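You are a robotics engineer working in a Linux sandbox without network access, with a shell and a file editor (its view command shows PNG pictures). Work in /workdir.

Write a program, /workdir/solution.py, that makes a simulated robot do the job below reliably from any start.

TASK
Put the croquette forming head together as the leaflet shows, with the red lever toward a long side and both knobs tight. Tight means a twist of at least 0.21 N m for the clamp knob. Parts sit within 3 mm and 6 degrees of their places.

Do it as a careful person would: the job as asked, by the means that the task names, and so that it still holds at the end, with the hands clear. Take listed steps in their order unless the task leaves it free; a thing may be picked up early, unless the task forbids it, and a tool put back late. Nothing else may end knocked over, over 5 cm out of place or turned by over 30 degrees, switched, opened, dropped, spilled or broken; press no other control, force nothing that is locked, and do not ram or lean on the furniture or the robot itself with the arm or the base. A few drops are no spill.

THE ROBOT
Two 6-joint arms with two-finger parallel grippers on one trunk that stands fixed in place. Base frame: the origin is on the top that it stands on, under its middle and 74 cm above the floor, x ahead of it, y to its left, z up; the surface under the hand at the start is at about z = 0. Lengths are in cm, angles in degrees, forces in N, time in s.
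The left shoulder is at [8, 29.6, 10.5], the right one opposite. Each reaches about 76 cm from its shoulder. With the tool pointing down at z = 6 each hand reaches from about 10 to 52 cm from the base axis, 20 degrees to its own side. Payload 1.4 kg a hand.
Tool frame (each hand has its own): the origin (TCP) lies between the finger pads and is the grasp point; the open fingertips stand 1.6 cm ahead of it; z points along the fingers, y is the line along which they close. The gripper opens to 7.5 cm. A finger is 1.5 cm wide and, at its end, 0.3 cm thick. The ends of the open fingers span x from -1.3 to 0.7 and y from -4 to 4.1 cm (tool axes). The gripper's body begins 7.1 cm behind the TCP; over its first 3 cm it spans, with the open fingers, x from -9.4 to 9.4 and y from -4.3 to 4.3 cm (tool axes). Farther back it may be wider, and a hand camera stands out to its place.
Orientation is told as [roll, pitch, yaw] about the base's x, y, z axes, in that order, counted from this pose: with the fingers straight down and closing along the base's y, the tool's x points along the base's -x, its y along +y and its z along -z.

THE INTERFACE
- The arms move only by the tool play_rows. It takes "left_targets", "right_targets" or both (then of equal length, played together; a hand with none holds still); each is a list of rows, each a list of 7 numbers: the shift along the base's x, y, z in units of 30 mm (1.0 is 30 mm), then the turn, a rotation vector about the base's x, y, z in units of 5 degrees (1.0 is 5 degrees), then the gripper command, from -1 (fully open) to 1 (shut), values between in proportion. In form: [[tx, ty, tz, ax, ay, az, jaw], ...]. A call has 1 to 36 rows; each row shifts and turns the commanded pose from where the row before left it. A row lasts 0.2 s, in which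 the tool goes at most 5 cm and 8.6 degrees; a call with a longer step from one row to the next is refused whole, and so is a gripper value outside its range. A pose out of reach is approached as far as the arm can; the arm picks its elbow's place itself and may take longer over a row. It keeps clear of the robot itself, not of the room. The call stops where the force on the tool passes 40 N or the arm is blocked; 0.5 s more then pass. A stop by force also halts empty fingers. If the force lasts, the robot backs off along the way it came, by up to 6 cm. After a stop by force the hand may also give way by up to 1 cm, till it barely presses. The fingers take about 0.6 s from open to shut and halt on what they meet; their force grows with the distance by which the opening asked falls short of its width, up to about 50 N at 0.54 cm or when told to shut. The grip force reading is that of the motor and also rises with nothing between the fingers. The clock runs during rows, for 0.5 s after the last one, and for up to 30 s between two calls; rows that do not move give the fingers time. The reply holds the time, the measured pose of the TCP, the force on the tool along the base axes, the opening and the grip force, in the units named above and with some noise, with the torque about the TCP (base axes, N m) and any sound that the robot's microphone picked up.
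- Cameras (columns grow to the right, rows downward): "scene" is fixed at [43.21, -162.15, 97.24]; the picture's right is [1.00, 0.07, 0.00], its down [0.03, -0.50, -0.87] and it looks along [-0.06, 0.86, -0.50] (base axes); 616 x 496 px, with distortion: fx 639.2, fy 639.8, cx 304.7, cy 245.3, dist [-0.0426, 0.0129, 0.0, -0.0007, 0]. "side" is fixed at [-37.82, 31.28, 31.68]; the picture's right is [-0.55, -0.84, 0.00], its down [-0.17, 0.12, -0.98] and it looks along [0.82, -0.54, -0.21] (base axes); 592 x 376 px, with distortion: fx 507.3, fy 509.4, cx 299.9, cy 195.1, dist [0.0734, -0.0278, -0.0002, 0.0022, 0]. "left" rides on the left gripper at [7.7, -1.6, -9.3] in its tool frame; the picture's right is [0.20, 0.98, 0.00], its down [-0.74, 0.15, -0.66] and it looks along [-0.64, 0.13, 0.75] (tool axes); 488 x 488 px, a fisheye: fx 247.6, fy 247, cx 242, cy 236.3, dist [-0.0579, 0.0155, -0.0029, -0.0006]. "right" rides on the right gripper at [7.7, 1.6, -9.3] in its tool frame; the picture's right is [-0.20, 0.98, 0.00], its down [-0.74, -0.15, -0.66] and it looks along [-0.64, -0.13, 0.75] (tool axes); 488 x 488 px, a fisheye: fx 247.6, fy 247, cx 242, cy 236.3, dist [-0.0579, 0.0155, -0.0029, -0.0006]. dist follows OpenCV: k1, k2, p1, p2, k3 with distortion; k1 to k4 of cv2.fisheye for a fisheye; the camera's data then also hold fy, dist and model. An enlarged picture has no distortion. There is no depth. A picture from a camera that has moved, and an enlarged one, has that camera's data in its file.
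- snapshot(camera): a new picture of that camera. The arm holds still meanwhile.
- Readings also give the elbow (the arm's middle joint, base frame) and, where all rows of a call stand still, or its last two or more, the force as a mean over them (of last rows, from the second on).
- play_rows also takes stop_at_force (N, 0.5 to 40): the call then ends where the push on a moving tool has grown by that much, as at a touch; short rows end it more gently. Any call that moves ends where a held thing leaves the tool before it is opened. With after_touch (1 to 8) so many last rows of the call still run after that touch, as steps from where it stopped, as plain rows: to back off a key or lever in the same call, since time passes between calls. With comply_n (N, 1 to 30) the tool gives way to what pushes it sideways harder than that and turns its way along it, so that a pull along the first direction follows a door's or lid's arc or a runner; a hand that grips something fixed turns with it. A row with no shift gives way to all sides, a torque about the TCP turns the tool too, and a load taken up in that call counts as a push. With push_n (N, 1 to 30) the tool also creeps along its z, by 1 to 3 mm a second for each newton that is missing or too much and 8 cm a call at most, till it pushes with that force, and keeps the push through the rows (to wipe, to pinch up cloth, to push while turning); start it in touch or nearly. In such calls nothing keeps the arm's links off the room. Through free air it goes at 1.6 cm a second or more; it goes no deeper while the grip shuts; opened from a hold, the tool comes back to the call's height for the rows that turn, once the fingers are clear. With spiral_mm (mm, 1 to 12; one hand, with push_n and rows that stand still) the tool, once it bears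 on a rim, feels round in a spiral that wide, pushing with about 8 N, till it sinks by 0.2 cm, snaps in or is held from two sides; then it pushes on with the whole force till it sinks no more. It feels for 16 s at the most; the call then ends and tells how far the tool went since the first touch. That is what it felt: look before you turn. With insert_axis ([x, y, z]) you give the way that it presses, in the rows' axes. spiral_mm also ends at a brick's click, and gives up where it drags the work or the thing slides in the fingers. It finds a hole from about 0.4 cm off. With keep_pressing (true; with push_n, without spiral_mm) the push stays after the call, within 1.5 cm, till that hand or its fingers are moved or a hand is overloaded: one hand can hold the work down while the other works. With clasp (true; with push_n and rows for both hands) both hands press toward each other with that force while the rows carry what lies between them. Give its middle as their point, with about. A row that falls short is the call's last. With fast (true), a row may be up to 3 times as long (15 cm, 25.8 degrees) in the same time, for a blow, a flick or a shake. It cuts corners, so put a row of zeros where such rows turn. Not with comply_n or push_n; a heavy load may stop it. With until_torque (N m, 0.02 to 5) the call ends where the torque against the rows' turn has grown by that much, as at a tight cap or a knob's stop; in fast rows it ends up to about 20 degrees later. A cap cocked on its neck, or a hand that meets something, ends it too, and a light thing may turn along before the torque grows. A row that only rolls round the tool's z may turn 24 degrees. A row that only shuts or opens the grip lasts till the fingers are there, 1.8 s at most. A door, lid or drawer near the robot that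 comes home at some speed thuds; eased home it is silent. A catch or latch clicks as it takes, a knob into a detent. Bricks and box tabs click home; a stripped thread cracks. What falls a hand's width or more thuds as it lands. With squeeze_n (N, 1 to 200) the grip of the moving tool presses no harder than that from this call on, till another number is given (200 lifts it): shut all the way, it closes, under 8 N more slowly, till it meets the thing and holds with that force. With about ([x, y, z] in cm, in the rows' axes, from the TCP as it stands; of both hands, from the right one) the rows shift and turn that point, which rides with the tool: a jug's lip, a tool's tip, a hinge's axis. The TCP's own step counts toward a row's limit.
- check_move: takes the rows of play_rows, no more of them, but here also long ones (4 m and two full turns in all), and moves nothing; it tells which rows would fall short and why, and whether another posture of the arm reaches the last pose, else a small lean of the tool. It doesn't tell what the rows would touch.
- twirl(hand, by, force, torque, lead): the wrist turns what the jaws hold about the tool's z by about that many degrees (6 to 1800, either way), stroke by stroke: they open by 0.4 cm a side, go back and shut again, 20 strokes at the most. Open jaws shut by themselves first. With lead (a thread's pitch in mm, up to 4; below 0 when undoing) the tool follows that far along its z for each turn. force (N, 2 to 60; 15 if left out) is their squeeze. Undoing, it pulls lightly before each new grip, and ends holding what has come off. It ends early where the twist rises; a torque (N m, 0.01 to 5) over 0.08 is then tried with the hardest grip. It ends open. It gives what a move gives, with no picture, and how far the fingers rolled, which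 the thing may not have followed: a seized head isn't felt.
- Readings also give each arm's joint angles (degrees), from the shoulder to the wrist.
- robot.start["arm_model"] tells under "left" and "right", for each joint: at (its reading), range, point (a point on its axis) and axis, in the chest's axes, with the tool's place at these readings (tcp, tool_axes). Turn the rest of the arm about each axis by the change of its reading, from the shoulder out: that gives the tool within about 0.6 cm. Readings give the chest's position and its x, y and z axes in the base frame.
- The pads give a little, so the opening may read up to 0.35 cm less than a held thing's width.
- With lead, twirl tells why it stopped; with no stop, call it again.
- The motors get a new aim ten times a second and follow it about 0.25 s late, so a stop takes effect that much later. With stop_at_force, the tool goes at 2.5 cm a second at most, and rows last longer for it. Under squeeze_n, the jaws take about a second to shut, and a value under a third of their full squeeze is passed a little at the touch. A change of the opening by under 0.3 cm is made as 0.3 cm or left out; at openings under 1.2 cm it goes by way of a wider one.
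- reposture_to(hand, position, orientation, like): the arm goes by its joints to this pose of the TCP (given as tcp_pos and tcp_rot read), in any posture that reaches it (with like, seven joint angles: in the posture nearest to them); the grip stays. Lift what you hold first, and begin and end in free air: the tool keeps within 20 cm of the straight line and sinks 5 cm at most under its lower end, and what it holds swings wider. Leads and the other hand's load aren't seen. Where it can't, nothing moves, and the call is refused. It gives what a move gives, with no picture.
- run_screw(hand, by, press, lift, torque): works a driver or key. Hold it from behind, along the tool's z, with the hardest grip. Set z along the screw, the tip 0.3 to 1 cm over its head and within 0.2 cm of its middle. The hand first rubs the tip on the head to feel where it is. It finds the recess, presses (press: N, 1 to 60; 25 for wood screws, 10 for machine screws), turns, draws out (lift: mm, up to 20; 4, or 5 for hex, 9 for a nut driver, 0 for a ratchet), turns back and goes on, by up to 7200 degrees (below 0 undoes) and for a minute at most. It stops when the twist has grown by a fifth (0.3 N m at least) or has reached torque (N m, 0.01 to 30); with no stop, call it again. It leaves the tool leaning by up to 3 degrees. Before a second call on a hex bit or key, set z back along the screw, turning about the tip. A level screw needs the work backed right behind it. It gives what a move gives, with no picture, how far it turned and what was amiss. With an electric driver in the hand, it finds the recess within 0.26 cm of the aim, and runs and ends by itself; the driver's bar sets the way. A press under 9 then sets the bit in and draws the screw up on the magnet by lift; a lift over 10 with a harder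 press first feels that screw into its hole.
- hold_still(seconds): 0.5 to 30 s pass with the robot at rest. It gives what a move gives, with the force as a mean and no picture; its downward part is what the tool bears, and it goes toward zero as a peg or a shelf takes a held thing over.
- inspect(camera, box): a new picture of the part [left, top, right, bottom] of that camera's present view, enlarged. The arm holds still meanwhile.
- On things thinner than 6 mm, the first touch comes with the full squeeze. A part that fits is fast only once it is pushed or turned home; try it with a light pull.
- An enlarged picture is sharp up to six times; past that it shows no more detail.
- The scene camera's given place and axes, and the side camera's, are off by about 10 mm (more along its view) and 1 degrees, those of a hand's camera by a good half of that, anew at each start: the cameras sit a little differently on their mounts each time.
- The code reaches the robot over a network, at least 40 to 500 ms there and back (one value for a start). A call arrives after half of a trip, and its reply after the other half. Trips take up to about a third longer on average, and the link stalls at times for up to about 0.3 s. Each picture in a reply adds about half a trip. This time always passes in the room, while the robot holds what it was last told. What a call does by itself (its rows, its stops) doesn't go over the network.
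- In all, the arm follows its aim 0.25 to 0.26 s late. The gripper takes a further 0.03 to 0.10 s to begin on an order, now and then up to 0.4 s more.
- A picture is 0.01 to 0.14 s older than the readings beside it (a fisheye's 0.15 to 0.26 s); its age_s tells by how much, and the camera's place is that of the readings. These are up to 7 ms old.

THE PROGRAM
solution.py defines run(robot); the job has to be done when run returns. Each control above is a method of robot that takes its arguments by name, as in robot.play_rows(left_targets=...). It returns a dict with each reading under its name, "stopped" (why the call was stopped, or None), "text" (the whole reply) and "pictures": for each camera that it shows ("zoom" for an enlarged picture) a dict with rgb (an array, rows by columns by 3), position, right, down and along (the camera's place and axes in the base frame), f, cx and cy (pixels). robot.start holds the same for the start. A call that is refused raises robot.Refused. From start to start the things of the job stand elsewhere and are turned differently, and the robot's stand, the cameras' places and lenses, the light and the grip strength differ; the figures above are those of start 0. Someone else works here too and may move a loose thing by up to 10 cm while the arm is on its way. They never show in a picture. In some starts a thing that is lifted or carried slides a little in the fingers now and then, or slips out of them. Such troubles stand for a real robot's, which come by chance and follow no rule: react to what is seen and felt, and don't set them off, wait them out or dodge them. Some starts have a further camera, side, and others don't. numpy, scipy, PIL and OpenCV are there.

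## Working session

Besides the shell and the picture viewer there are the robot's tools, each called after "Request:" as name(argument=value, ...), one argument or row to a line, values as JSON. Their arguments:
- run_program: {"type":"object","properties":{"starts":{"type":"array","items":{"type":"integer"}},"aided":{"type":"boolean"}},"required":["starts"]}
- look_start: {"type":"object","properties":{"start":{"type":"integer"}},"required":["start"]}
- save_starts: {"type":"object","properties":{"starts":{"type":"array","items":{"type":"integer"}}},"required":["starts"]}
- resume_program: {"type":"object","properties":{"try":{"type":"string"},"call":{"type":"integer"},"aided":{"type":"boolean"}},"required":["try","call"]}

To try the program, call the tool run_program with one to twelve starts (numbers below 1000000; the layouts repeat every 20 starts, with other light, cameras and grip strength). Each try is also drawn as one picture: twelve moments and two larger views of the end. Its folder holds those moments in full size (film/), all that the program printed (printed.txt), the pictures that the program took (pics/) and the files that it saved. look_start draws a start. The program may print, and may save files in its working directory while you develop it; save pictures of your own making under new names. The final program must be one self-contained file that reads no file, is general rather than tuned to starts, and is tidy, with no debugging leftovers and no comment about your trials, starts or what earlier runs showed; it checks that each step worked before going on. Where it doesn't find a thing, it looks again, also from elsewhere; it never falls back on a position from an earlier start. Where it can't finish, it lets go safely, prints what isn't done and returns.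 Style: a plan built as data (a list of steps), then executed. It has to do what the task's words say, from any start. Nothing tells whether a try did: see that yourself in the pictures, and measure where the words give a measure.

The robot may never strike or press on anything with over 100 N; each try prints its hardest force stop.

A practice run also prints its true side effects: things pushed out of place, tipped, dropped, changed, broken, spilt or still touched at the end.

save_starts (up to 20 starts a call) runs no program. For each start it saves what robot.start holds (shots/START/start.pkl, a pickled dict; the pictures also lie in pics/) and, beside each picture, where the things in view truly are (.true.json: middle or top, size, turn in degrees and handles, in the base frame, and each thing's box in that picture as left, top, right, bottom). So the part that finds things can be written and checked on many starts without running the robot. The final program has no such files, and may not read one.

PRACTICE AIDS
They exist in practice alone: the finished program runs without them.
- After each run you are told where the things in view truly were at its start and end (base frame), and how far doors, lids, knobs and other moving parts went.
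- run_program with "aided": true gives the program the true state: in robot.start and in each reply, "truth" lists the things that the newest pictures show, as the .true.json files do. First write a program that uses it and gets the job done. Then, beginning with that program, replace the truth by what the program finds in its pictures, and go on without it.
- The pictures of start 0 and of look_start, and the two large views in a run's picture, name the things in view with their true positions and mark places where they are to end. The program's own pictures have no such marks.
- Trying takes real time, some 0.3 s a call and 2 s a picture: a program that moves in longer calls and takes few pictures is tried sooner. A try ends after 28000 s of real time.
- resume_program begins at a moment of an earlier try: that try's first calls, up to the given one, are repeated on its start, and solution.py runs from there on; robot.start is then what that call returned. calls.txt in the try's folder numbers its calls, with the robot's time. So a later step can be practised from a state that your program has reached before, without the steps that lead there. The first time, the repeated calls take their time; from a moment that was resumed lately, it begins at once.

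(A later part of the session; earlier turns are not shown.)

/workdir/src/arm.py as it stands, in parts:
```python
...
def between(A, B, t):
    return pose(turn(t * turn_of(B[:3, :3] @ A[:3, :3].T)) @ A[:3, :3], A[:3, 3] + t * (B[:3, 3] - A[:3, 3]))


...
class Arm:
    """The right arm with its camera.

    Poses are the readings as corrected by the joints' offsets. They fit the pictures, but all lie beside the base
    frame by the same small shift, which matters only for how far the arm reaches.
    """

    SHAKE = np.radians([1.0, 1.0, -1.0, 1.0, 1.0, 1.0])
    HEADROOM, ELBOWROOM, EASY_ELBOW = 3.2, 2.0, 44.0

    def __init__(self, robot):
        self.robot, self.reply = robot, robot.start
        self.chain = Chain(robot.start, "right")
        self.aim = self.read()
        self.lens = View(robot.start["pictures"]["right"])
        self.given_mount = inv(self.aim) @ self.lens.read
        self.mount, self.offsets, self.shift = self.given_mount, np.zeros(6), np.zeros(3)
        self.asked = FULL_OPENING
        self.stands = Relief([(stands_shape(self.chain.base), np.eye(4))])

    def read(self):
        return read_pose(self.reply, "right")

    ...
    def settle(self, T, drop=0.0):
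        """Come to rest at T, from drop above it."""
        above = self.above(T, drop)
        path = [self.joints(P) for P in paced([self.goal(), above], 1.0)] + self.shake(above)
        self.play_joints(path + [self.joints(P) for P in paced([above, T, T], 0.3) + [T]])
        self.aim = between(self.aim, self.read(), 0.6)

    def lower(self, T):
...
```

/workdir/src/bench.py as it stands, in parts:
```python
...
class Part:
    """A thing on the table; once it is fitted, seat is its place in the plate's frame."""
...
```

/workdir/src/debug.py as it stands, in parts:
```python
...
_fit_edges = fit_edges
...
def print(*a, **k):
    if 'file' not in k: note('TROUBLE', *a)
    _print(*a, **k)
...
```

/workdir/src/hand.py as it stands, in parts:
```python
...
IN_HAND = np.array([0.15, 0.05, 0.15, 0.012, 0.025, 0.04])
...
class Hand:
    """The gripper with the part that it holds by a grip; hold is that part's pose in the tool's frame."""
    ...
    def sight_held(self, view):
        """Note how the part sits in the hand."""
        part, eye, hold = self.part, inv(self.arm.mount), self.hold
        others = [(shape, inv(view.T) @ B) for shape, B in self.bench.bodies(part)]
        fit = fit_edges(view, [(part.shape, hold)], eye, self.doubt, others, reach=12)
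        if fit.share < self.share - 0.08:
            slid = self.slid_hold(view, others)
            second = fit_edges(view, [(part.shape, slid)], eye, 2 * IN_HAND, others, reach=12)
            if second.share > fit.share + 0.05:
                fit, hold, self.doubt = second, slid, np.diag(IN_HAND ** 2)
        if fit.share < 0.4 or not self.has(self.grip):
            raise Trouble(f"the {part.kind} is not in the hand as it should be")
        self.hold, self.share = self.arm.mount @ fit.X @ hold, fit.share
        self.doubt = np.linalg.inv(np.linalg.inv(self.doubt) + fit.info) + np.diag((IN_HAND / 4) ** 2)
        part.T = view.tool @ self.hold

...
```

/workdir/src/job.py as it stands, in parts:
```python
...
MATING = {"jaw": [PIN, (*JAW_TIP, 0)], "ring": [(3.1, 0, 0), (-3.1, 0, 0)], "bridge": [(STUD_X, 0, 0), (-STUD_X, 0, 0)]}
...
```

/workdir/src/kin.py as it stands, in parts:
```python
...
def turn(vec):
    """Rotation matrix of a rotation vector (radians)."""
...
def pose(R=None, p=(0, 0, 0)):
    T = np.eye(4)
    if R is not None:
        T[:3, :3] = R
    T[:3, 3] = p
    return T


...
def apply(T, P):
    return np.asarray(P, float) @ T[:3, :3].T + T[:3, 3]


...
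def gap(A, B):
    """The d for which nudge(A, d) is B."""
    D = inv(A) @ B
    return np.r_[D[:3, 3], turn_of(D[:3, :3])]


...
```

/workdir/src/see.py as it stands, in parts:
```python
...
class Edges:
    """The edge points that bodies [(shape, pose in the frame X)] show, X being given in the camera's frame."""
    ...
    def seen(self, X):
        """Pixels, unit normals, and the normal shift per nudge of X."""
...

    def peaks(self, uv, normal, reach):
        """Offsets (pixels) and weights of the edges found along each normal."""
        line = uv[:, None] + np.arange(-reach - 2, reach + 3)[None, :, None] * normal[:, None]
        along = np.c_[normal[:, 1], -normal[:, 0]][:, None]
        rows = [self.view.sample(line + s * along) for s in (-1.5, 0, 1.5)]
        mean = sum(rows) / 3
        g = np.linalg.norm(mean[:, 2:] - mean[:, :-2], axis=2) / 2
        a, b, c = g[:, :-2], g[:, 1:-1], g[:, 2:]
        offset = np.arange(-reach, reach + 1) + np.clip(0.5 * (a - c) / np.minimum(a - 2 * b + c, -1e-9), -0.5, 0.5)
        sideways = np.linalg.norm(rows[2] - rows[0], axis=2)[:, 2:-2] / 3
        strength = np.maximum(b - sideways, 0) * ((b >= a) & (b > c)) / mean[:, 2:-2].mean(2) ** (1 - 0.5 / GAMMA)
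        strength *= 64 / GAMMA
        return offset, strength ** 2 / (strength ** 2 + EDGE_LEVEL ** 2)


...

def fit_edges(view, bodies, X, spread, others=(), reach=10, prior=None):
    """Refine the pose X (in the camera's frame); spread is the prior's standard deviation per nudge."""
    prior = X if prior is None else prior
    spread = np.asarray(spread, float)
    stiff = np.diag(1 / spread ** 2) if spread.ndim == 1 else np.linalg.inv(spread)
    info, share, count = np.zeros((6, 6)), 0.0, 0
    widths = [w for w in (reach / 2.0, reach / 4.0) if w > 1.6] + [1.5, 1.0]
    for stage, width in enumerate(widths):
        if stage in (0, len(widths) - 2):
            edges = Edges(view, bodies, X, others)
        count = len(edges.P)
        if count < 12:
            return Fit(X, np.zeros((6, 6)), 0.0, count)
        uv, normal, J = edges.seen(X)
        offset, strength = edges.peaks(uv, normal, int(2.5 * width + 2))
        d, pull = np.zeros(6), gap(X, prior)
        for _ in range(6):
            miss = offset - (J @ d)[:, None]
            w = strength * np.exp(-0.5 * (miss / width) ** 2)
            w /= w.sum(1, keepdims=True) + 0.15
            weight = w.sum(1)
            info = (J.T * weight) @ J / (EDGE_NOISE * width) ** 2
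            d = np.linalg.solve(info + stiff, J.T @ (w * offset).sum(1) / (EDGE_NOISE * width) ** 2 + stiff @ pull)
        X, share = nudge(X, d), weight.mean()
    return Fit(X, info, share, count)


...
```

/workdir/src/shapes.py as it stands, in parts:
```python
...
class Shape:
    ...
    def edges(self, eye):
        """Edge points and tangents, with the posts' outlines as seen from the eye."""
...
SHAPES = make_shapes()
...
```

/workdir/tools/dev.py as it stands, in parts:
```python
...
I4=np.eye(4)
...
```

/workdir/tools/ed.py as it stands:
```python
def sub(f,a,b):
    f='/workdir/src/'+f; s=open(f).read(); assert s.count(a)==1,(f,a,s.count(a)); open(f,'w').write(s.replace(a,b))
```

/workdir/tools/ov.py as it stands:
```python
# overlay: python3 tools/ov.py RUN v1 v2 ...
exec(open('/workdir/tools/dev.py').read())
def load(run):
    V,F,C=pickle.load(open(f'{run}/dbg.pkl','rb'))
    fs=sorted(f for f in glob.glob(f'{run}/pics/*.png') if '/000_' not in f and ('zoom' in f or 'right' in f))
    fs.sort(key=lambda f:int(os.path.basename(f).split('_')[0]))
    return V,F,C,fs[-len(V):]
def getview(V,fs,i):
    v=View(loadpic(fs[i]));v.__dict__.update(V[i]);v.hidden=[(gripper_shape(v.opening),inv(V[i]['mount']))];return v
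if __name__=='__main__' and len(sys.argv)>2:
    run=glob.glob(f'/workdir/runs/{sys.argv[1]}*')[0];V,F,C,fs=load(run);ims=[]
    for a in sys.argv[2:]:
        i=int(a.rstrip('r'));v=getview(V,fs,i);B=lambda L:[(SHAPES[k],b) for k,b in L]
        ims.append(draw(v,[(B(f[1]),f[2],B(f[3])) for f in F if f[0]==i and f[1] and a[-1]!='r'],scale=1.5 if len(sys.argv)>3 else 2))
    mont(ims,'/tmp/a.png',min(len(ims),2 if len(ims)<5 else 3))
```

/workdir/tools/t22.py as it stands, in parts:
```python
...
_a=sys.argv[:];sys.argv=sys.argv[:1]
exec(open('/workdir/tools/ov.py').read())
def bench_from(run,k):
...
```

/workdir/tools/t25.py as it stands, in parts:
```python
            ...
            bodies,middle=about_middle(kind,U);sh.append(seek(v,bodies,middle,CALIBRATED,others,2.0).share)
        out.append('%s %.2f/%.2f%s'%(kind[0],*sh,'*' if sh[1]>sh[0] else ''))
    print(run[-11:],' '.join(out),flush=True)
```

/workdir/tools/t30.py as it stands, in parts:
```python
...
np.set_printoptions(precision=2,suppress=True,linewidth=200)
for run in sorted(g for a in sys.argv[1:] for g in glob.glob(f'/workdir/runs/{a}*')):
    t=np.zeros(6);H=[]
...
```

```bash
cd /workdir; python3 - <<'EOF'
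exec(open('/workdir/tools/ed.py').read())
sub('arm.py','''    HEADROOM, ELBOWROOM, EASY_ELBOW = 3.2, 2.0, 44.0
''','''    HEADROOM, ELBOWROOM, EASY_ELBOW = 3.2, 2.0, 44.0
    # The trim is how far the command lies beyond the aim (cm and radians), to make up for sag and friction.
    LEAST_TRIM, MOST_TRIM = np.array([[-1.3, -1.3, -0.8, -0.1, -0.1, -0.1], [1.3, 1.3, 1.6, 0.1, 0.1, 0.1]])
''')
sub('arm.py','''        self.aim = self.read()
        self.lens''','''        self.aim, self.trim = self.read(), np.zeros(6)
        self.lens''')
sub('arm.py','''                self.aim = self.read()
                raise Halted''','''                self.aim, self.trim = self.read(), np.zeros(6)
                raise Halted''')
sub('arm.py','''        self.aim = between(self.aim, self.read(), 0.6)
''','''        short = np.r_[(self.aim - self.read())[:3, 3], gap(self.read(), self.aim)[3:]]
        more = np.clip(self.trim + 0.6 * short, self.LEAST_TRIM, self.MOST_TRIM) - self.trim
        self.aim, self.trim = pose(p=-more[:3]) @ self.aim @ pose(turn(-more[3:])), self.trim + more
''')
sub('see.py','''    def peaks(self, uv, normal, reach):''','''    def keep_off(self, X, rivals):
        """Leave out the points beside which one of the rival edges (pixels, normals) runs the same way."""
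        (uv, normal, _), (rival_uv, rival_normal, _) = self.seen(X), rivals
        near = np.linalg.norm(uv[:, None] - rival_uv, axis=2) < 18
        alone = ~(near & (np.abs(normal @ rival_normal.T) > 0.93)).any(1)
        self.P, self.T = self.P[alone], self.T[alone]

    def peaks(self, uv, normal, reach):''')
sub('see.py','''def fit_edges(view, bodies, X, spread, others=(), reach=10, prior=None):''','''def fit_edges(view, bodies, X, spread, others=(), reach=10, prior=None, rivals=None):''')
sub('see.py','''            edges = Edges(view, bodies, X, others)
        count''','''            edges = Edges(view, bodies, X, others)
            if rivals:
                edges.keep_off(X, rivals)
        count''')
sub('hand.py','''        fit = fit_edges(view, [(part.shape, hold)], eye, self.doubt, others, reach=12)
''','''        behind = Edges(view, others, np.eye(4), most=2000).seen(np.eye(4))
        fit = fit_edges(view, [(part.shape, hold)], eye, self.doubt, others, reach=12, rivals=behind)
''')
sub('hand.py','''2 * IN_HAND, others, reach=12)''','''2 * IN_HAND, others, reach=12, rivals=behind)''')
sub('debug.py','''def fit_edges(view, bodies, X, spread, others=(), reach=10, prior=None):
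    f = _fit_edges(view, bodies, X, spread, others, reach, prior)''','''def fit_edges(view, bodies, X, spread, others=(), reach=10, prior=None, rivals=None):
    f = _fit_edges(view, bodies, X, spread, others, reach, prior, rivals)''')
EOF
cat > tools/t31.py <<'EOF'
# replay the held-part sightings with and without keeping off rival edges
import sys,re,time
_a=sys.argv[:];sys.argv=sys.argv[:1]
exec(open('/workdir/tools/ov.py').read())
class A: pass
class B_:
    def bodies(s,*a): return s.o
keep=Edges.keep_off
def replay(V,fs,chain,on):
    Edges.keep_off=keep if on else (lambda *a:None)
    arm=A();b=B_();h=Hand(arm,b);kind,hold=chain[0][1][0];h.part=Part(kind,I4);h.hold=hold;h.share=.65;h.has=lambda g:True;out=[]
    for k,f in enumerate(chain):
        v=getview(V,fs,f[0]);arm.mount=V[f[0]]['mount'];b.o=[(SHAPES[n],v.T@T) for n,T in f[3]]
        if np.allclose(f[6],np.diag(IN_HAND**2)): h.doubt=np.diag(IN_HAND**2)
        try: h.sight_held(v)
        except Trouble: pass
        out.append((h.hold,h.share))
    return out
for run in sorted(g for a in _a[1:] for g in glob.glob(f'/workdir/runs/{a}*')):
    V,F,C,fs=load(run);chains=[];first=None
    for f in F:
        if np.ndim(f[6])==1 and np.allclose(f[6],IN_HAND) and first!=f[0]: chains.append([]);first=f[0]
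        if np.ndim(f[6])==2 and chains: chains[-1].append(f)
    res=[]
    for ch in chains:
        if len(ch)<2: continue
        kind=ch[0][1][0][0];o=[]
        for on in (0,1):
            r=replay(V,fs,ch,on);pts=np.array(MATING.get(kind,[(0,0,0)]),float)
            dev=np.array([np.linalg.norm(apply(H,pts)-apply(r[0][0],pts),axis=1).max() for H,s in r])
            o.append('%.2f/%.2f'%(dev.max(),min(s for H,s in r)))
        res.append('%s%d %s>%s'%(kind[0],len(ch),*o))
    print(run[-11:],' | '.join(res),flush=True)
EOF
(timeout 560 python3 tools/t31.py 028_start69 028_start70 028_start60 > /tmp/o1.txt 2>&1 &  timeout 560 python3 tools/t31.py 028_start61 028_start62 028_start88 > /tmp/o2.txt 2>&1; wait); cat /tmp/o1.txt /tmp/o2.txt
```

```text
028_start60 j5 0.04/0.72>0.07/0.73 | j4 0.05/0.72>0.08/0.72 | j4 0.14/0.66>0.18/0.60 | j4 0.09/0.66>0.08/0.68 | j13 0.03/0.72>0.03/0.72 | j4 0.37/0.59>0.35/0.59 | r7 0.09/0.77>0.10/0.77 | s4 0.02/0.78>0.02/0.78 | s4 0.06/0.71>0.06/0.69 | b7 0.01/0.82>0.02/0.82 | k6 0.05/0.71>0.06/0.71 | k4 0.02/0.67>0.04/0.67 | n2 0.19/0.74>0.19/0.74 | n5 0.03/0.67>0.02/0.67
028_start69 j5 0.03/0.67>0.04/0.69 | j6 0.02/0.72>0.02/0.75 | j4 0.06/0.72>0.09/0.72 | j9 0.07/0.72>0.06/0.72 | j30 1.85/0.46>0.06/0.73 | j29 0.13/0.75>0.07/0.74 | j5 0.02/0.68>0.03/0.73 | j6 0.07/0.75>0.07/0.78 | r8 0.14/0.75>0.14/0.74 | s4 0.01/0.75>0.02/0.75 | s3 0.08/0.69>0.05/0.70 | b5 0.04/0.80>0.04/0.80 | k5 0.11/0.72>0.18/0.72 | k3 0.03/0.77>0.03/0.77 | n2 0.00/0.65>0.00/0.65 | n4 0.03/0.64>0.03/0.64 | t4 0.02/0.70>0.03/0.71
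028_start70 j4 0.06/0.71>0.06/0.70 | j5 0.05/0.67>0.07/0.67 | j4 0.12/0.70>0.16/0.70 | j5 0.06/0.66>0.12/0.66 | j4 0.06/0.70>0.06/0.70 | j4 0.06/0.70>0.06/0.69 | r8 0.01/0.78>0.01/0.78 | s4 0.01/0.70>0.04/0.69 | s3 0.02/0.67>0.06/0.61 | b6 0.02/0.81>0.01/0.81 | b3 0.01/0.80>0.02/0.82 | k6 0.04/0.67>0.05/0.67 | k5 0.01/0.74>0.04/0.74 | n3 0.01/0.72>0.03/0.72 | t4 0.01/0.66>0.07/0.66
028_start61 j4 0.06/0.69>0.09/0.70 | j3 0.06/0.69>0.05/0.68 | j4 0.12/0.67>0.16/0.67 | j11 0.02/0.67>0.04/0.70 | j14 0.13/0.64>0.05/0.63 | j5 0.04/0.70>0.05/0.69 | r8 0.07/0.75>0.07/0.77 | s3 0.01/0.75>0.01/0.74 | s3 0.03/0.67>0.05/0.66 | b4 0.01/0.78>0.01/0.78 | k5 0.03/0.71>0.04/0.71 | k7 0.09/0.68>0.04/0.68 | n2 0.02/0.72>0.02/0.72 | n7 0.02/0.62>0.01/0.61 | t4 0.03/0.70>0.03/0.69
028_start62 j4 0.04/0.67>0.05/0.66 | j7 0.09/0.66>0.11/0.66 | j5 0.09/0.55>0.12/0.57 | j5 0.02/0.61>0.04/0.59 | j5 0.03/0.69>0.04/0.69 | j14 0.08/0.70>0.05/0.70 | r8 0.05/0.76>0.05/0.77 | s4 0.03/0.65>0.06/0.63 | s5 0.09/0.62>0.07/0.62 | b6 0.03/0.75>0.02/0.76 | k3 0.04/0.69>0.03/0.69 | k6 0.03/0.69>0.05/0.71 | n2 0.30/0.71>0.30/0.72 | n5 0.04/0.68>0.02/0.67 | t5 0.04/0.56>0.08/0.56
028_start88 j5 0.03/0.66>0.06/0.63 | j4 0.08/0.73>0.14/0.73 | j5 0.08/0.70>0.09/0.73 | j2 0.03/0.72>0.03/0.71 | j4 0.04/0.61>0.06/0.61 | j4 0.08/0.60>0.14/0.69 | j2 0.03/0.69>0.03/0.69 | j6 0.13/0.71>0.06/0.71 | r7 0.04/0.74>0.05/0.74 | s9 0.03/0.72>0.07/0.71 | s4 0.03/0.72>0.02/0.72 | b18 0.12/0.77>0.13/0.75 | k4 0.12/0.72>0.15/0.70 | k2 0.03/0.68>0.03/0.68 | k11 0.03/0.72>0.05/0.76 | n4 0.01/0.74>0.02/0.74 | t5 0.04/0.66>0.04/0.66
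```

```bash
cd /workdir && ls && ls src tools && wc -l src/*.py && cat build.sh && cat src/cfg.py src/debug.py src/drop.py
```

```text
__pycache__
build.sh
pics
runs
shots
solution.py
src
st25_1.pkl
start0
tools
src:
arm.py
bench.py
cfg.py
debug.py
drop.py
exp1.py
exp10.py
exp2.py
exp3.py
exp4.py
exp5.py
exp6.py
exp7.py
exp8.py
exp9.py
exp_common.py
find.py
grasp.py
hand.py
job.py
job_old.py
kin.py
kin_old.py
log.py
main_dev.py
plan.py
scout.py
see.py
shapes.py

tools:
cal005.pkl
dev.py
ed.py
fits005.pkl
mont.py
names.py
ov.py
par1.pkl
params.py
plot.py
rect.py
res1.pkl
res18.pkl
res3.pkl
t1.py
t10.py
t11.py
t12.py
t13.py
t14.py
t15.py
t16.py
t17.py
t18.py
t19.py
t2.py
t20.py
t21.py
t22.py
t23.py
t24.py
t25.py
t26.py
t27.py
t28.py
t29.py
t3.py
t30.py
t31.py
t4.py
t5.py
t6.py
t7.py
t8.py
t9.py
tl.sh
   326 src/arm.py
   141 src/bench.py
     0 src/cfg.py
   110 src/debug.py
    29 src/drop.py
    23 src/exp1.py
    13 src/exp10.py
    18 src/exp2.py
    13 src/exp3.py
    33 src/exp4.py
    15 src/exp5.py
     9 src/exp6.py
    23 src/exp7.py
    36 src/exp8.py
    22 src/exp9.py
    30 src/exp_common.py
   187 src/find.py
   171 src/grasp.py
   165 src/hand.py
   298 src/job.py
   399 src/job_old.py
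   151 src/kin.py
   125 src/kin_old.py
    10 src/log.py
    19 src/main_dev.py
    27 src/plan.py
   108 src/scout.py
   186 src/see.py
   284 src/shapes.py
  2971 total
#!/bin/bash
cd /workdir/src
cat kin.py shapes.py see.py find.py arm.py bench.py grasp.py plan.py scout.py hand.py job.py "$@" > ../solution.py
python3 -m py_compile ../solution.py
python3 /workdir/tools/names.py


# ================= development layer (not part of the final program)
import pickle as _pk, time as _time, traceback as _tb, os as _os
np.set_printoptions(precision=2, suppress=True, linewidth=220)
_LOG = open('log.txt', 'w'); _T0 = _time.time(); _VIEWS = []; _FITS = []; _DEG = np.array([1, 1, 1, 57.3, 57.3, 57.3]); _ST = {'n': 0, 'job': None, 'truth': []}
def note(*a):
    print('%4d %4.0f' % (_ST['n'], _time.time() - _T0), *a, file=_LOG, flush=True)
class _Robot:
    def __init__(s, r): s.r = r; s.start = r.start; s.Refused = r.Refused; s.calls = []; s.C = read_pose(r.start, 'right'); s.chain = Chain(r.start, 'right') if 'arm_model' in r.start else Chain(_pk.load(open(RESUME, 'rb'))['start'], 'right')
    def __getattr__(s, n):
        def f(**k):
            r = getattr(s.r, n)(**k); _ST['n'] += 1
            for row in k.get('right_targets', ()):
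                s.C = pose(turn(np.radians(5 * np.array(row[3:6]))) @ s.C[:3, :3], s.C[:3, 3] + 3 * np.array(row[:3]))
            if r.get('stopped') or 'out of reach' in r.get('text', ''): s.C = read_pose(r, 'right')
            r['cmd'] = np.degrees(s.chain.inverse(s.C))
            s.calls.append((n, {a: b for a, b in k.items() if 'targets' not in a}, {a: b for a, b in r.items() if a not in ('pictures', 'text')}))
            odd = [l for l in r.get('text', '').split('\n') if l.strip() and not l.startswith(('t:', 'left_', 'right_', 'chest', 'right joints allow', 'left joints allow'))]
            if odd and n not in ('inspect', 'snapshot'): note('TEXT', [l[:400] for l in odd])
            if _ST['n'] >= STOP_AT: raise KeyError('stop')
            if r.get('stopped'): note('STOPPED', r['stopped'][:90], r.get('right_tcp_pos'), 'w', r.get('right_grip_width'))
            if np.linalg.norm(r.get('right_force', 0)) > 15: note('FORCE', r['right_force'])
            return r
        return f
_look = Arm.look
def _look2(s, box=None):
    v = _look(s, box); v.id = len(_VIEWS)
    _VIEWS.append({k: x for k, x in v.__dict__.items() if k not in ('rgb', 'image', 'field', 'hidden')} | {'n': _ST['n'], 'mount': s.mount}); return v
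Arm.look = _look2
_NAME = {id(s): k for k, s in SHAPES.items()}
_fit_edges = fit_edges
def fit_edges(view, bodies, X, spread, others=(), reach=10, prior=None, rivals=None):
    f = _fit_edges(view, bodies, X, spread, others, reach, prior, rivals)
    if _ST.get('rec') and hasattr(view, 'id'):
        nm = lambda B: [(_NAME.get(id(s)), b) for s, b in B if id(s) in _NAME]
        _FITS.append((view.id, nm(bodies), f.X, nm(others), f.share, X if prior is None else prior, spread))
        note('   fit v%d %s share %.2f n %d' % (view.id, _NAME.get(id(bodies[0][0])), f.share, f.count), gap(X if prior is None else prior, f.X) * _DEG)
    return f
def _wrap(cls, name, after=None, before=None):
    old = getattr(cls, name)
    def f(s, *a, **k):
        if before: before(s, *a, **k)
        r = old(s, *a, **k)
        if after: after(s, r, *a, **k)
        return r
    setattr(cls, name, f)
def _base(A, B): return np.r_[B[:3, 3] - A[:3, 3], np.degrees(turn_of(B[:3, :3] @ A[:3, :3].T))]
_F = lambda arm: np.array(arm.reply.get('right_force'))
def _quiet(cls, name):
    old = getattr(cls, name)
    def f(*a, **k):
        was = _ST.get('rec'); _ST['rec'] = False
        try: return old(*a, **k)
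        finally: _ST['rec'] = was
    setattr(cls, name, f)
for _c, _n in ((Bench, 'detect'), (Bench, 'review'), (Scout, 'survey'), (Scout, 'find_plate_again')): _quiet(_c, _n)
_wrap(Arm, 'settle', lambda s, r, T, *a: note('   settle', _base(T, s.tool()), _F(s), 'q', np.degrees(s.chain.inverse(s.read())).round(), 'cmd-q', (s.reply['cmd'] - np.degrees(s.chain.inverse(s.read()))).round(1)))
_wrap(Arm, 'calibrate', lambda s, r, S, F, P: note('calibrate', len(S), len(F), np.degrees(s.offsets), gap(s.given_mount, s.mount) * _DEG, 'rms', np.array([gap(s.chain.forward(q + s.offsets) @ s.mount, r @ inv(f.X)) for q, f in S]).std(0) * _DEG))
_wrap(Arm, 'lower', lambda s, r, T: note('   lower', _base(T, s.tool()), _F(s)))
_wrap(Arm, 'touch_down', lambda s, r, m: note('   touched', s.tool()[:3, 3], s.goal()[:3, 3], _F(s)))
_wrap(Hand, 'pick', lambda s, r, g, w: note('  picked w %.2f' % s.arm.opening(), 'hold vs plan', gap(inv(g.hand), s.hold) * _DEG), lambda s, g, w: note('  pick', g.part.kind, 'cost %.1f' % g.cost, 'az/r', np.array(s.arm.polar(g.part.middle())), 'q', np.degrees(s.arm.joints(g.part.T @ g.hand)).round(), 'lean %.0f' % tilt_of(g.hand)))
_wrap(Hand, 'slid_hold', lambda s, r, *a: note('  SLID?', gap(s.hold, r) * _DEG))
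_wrap(Hand, 'set_down', None, lambda s, T: note('  SETDOWN', s.part.kind, T[:2, 3]))
_wrap(Fitter, 'level', lambda s, r, T: note('  level', gap(T, s.arm.tool() @ s.hand.hold) * _DEG, _F(s.arm)))
_wrap(Fitter, 'insert', None, lambda s, T: note('  insert'))
_wrap(Fitter, 'check_seat', None, lambda s, *a: note('  check'))
_wrap(Screwer, 'sight_knob', lambda s, r, *a: note('  KNOB height %.2f' % r, 'plate', s.bench.plate.T[:2, 3], round(yaw_of(s.bench.plate.T), 1)))
_wrap(Screwer, 'run_down', lambda s, r, *a: note('  RUN %.2f' % r, 'w', s.arm.opening()))
_wrap(Screwer, 'tighten', lambda s, r, f, st, idle: note('  TIGHTEN', r, 'idle %.2f' % idle, np.array([c[2]['right_ft_torque'][2] for c in _ST['robot'].calls[_ST['t0']:]])), lambda s, *a: _ST.update(t0=len(_ST['robot'].calls)))
_wrap(Bench, 'forget', None, lambda s, p: note('  FORGET', p.kind, p.middle()))
_wrap(Bench, 'add', lambda s, p, *a: note('  part', p.kind, p.middle()[:2], round(yaw_of(p.T))))
_wrap(Scout, 'search', lambda s, r, p: note('SEARCHED', s.bench.missing()), lambda s, p: note('SEARCH', p))
_wrap(Scout, 'survey', lambda s, r: note('SURVEYED', s.bench.missing()))
_wrap(Scout, 'find_plate_again', lambda s, r: note('REPLATE', gap(_ST['pl'], s.bench.plate.T) * _DEG), lambda s: _ST.update(pl=s.bench.plate.T))
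def _stock(job, step, troubled):
    if job.bench.parts and not troubled: _save(job, PLAN.index(step))
    note('STEP', PLAN.index(step), step.name, 'AGAIN' * troubled)
_wrap(Job, 'take_stock', None, _stock)
_misalignment = misalignment
def misalignment(kind, miss):
    r = _misalignment(kind, miss); note('  MISS %.3f' % r, miss * _DEG); return r
_print = print
def print(*a, **k):
    if 'file' not in k: note('TROUBLE', *a)
    _print(*a, **k)
def _save(job, k):
    a, b = job.arm, job.bench
    _pk.dump(dict(offsets=a.offsets, mount=a.mount, given=a.given_mount, aim=a.aim, asked=a.asked, parts=[(p.kind, p.T, p.seat) for p in b.parts], done={n: b.parts.index(p) for n, p in job.done.items() if p in b.parts}, leaflet=b.fixtures[1][1], used=b.used, n=_ST['n'], start={k: x for k, x in _ST['start'].items() if k != 'pictures'} | {'pictures': {'right': _ST['start']['pictures']['right']}}), open('state%d.pkl' % k, 'wb'))
def _restore(robot, fn):
    d = _pk.load(open(fn, 'rb')); robot.start = _ST['start'] = d['start']; job = Job(robot); a, b = job.arm, job.bench
    a.offsets, a.mount, a.aim, a.asked = d['offsets'], d['mount'], d['aim'], d['asked']
    for kind, T, seat in d['parts']: b.add(kind, T).seat = seat
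    job.done = {n: b.parts[i] for n, i in d['done'].items()}
    b.fixtures.append((SHAPES['leaflet'], d['leaflet'])); b.used = d['used']; _ST['n'] = d['n']
    a.reply = robot.hold_still(seconds=0.5)
    return job
RESUME = None; SKIP = (); STOP_AT = 10**9
_run = run
def run(robot):
    robot = _ST['robot'] = _Robot(robot); _ST['start'] = robot.start; _ST['rec'] = True
    PLAN[:] = [s for k, s in enumerate(PLAN) if k not in SKIP]
    try:
        if RESUME:
            job = _restore(robot, RESUME); job.work(); job.withdraw(); print([s.name for s in job.pending()])
        else: _run(robot)
    except Exception as e:
        note('FAILED', repr(e), _tb.format_exc()[-900:]); print('FAILED', repr(e))
    print('calls', _ST['n'], 'time', round(_time.time() - _T0), 'cpu', round(_time.process_time()), 'MB', __import__('resource').getrusage(0).ru_maxrss // 1000)
    _pk.dump((_VIEWS, _FITS, robot.calls), open('dbg.pkl', 'wb'))

# dev hook: open the jaws in mid-carry
_DROP = {'armed': False, 'steps': None}
_pj = Arm.play_joints
def _pj2(s, path, **k):
    if _DROP['armed'] and len(path) > 6:
        _DROP['armed'] = False
        n = max(1, int(len(path) * _DROP['rng'].uniform(0.0, DROP_UPTO)))
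        _pj(s, path[:n], **k)
        s.asked = s.opening() + 1.5
        _pj(s, path[n:n + 4], **k)
        note('DROPPED at', s.tool()[:3, 3], 'plate', _ST['job'].bench.plate.T[:2, 3])
        s.asked = 0.0
        _pj(s, path[n + 3:n + 4], **k)
        raise Halted('dropped')
    _pj(s, path, **k)
Arm.play_joints = _pj2
def _stock2(job, step, troubled):
    _ST['job'], _ST['step'] = job, step
    if _DROP['steps'] is None:
        _DROP['rng'] = rng = np.random.default_rng(int(abs(_ST['start']['right_tcp_pos'][0] * 1000 + _ST['start']['right_force'][0] * 77 + _ST['start']['left_force'][1] * 1300)))
        kinds = rng.choice(DROP_KINDS, DROP_COUNT, replace=False)
        _DROP['steps'] = {rng.choice([s.name for s in PLAN if getattr(s, 'kind', '') == k]) for k in kinds}
        note('WILL DROP', _DROP['steps'])
_wrap(Job, 'take_stock', None, _stock2)
def _arm_drop(hand, T):
    if _ST['step'].name in _DROP['steps']:
        _DROP['steps'].discard(_ST['step'].name); _DROP['armed'] = True
_wrap(Hand, 'carry', None, _arm_drop)
```

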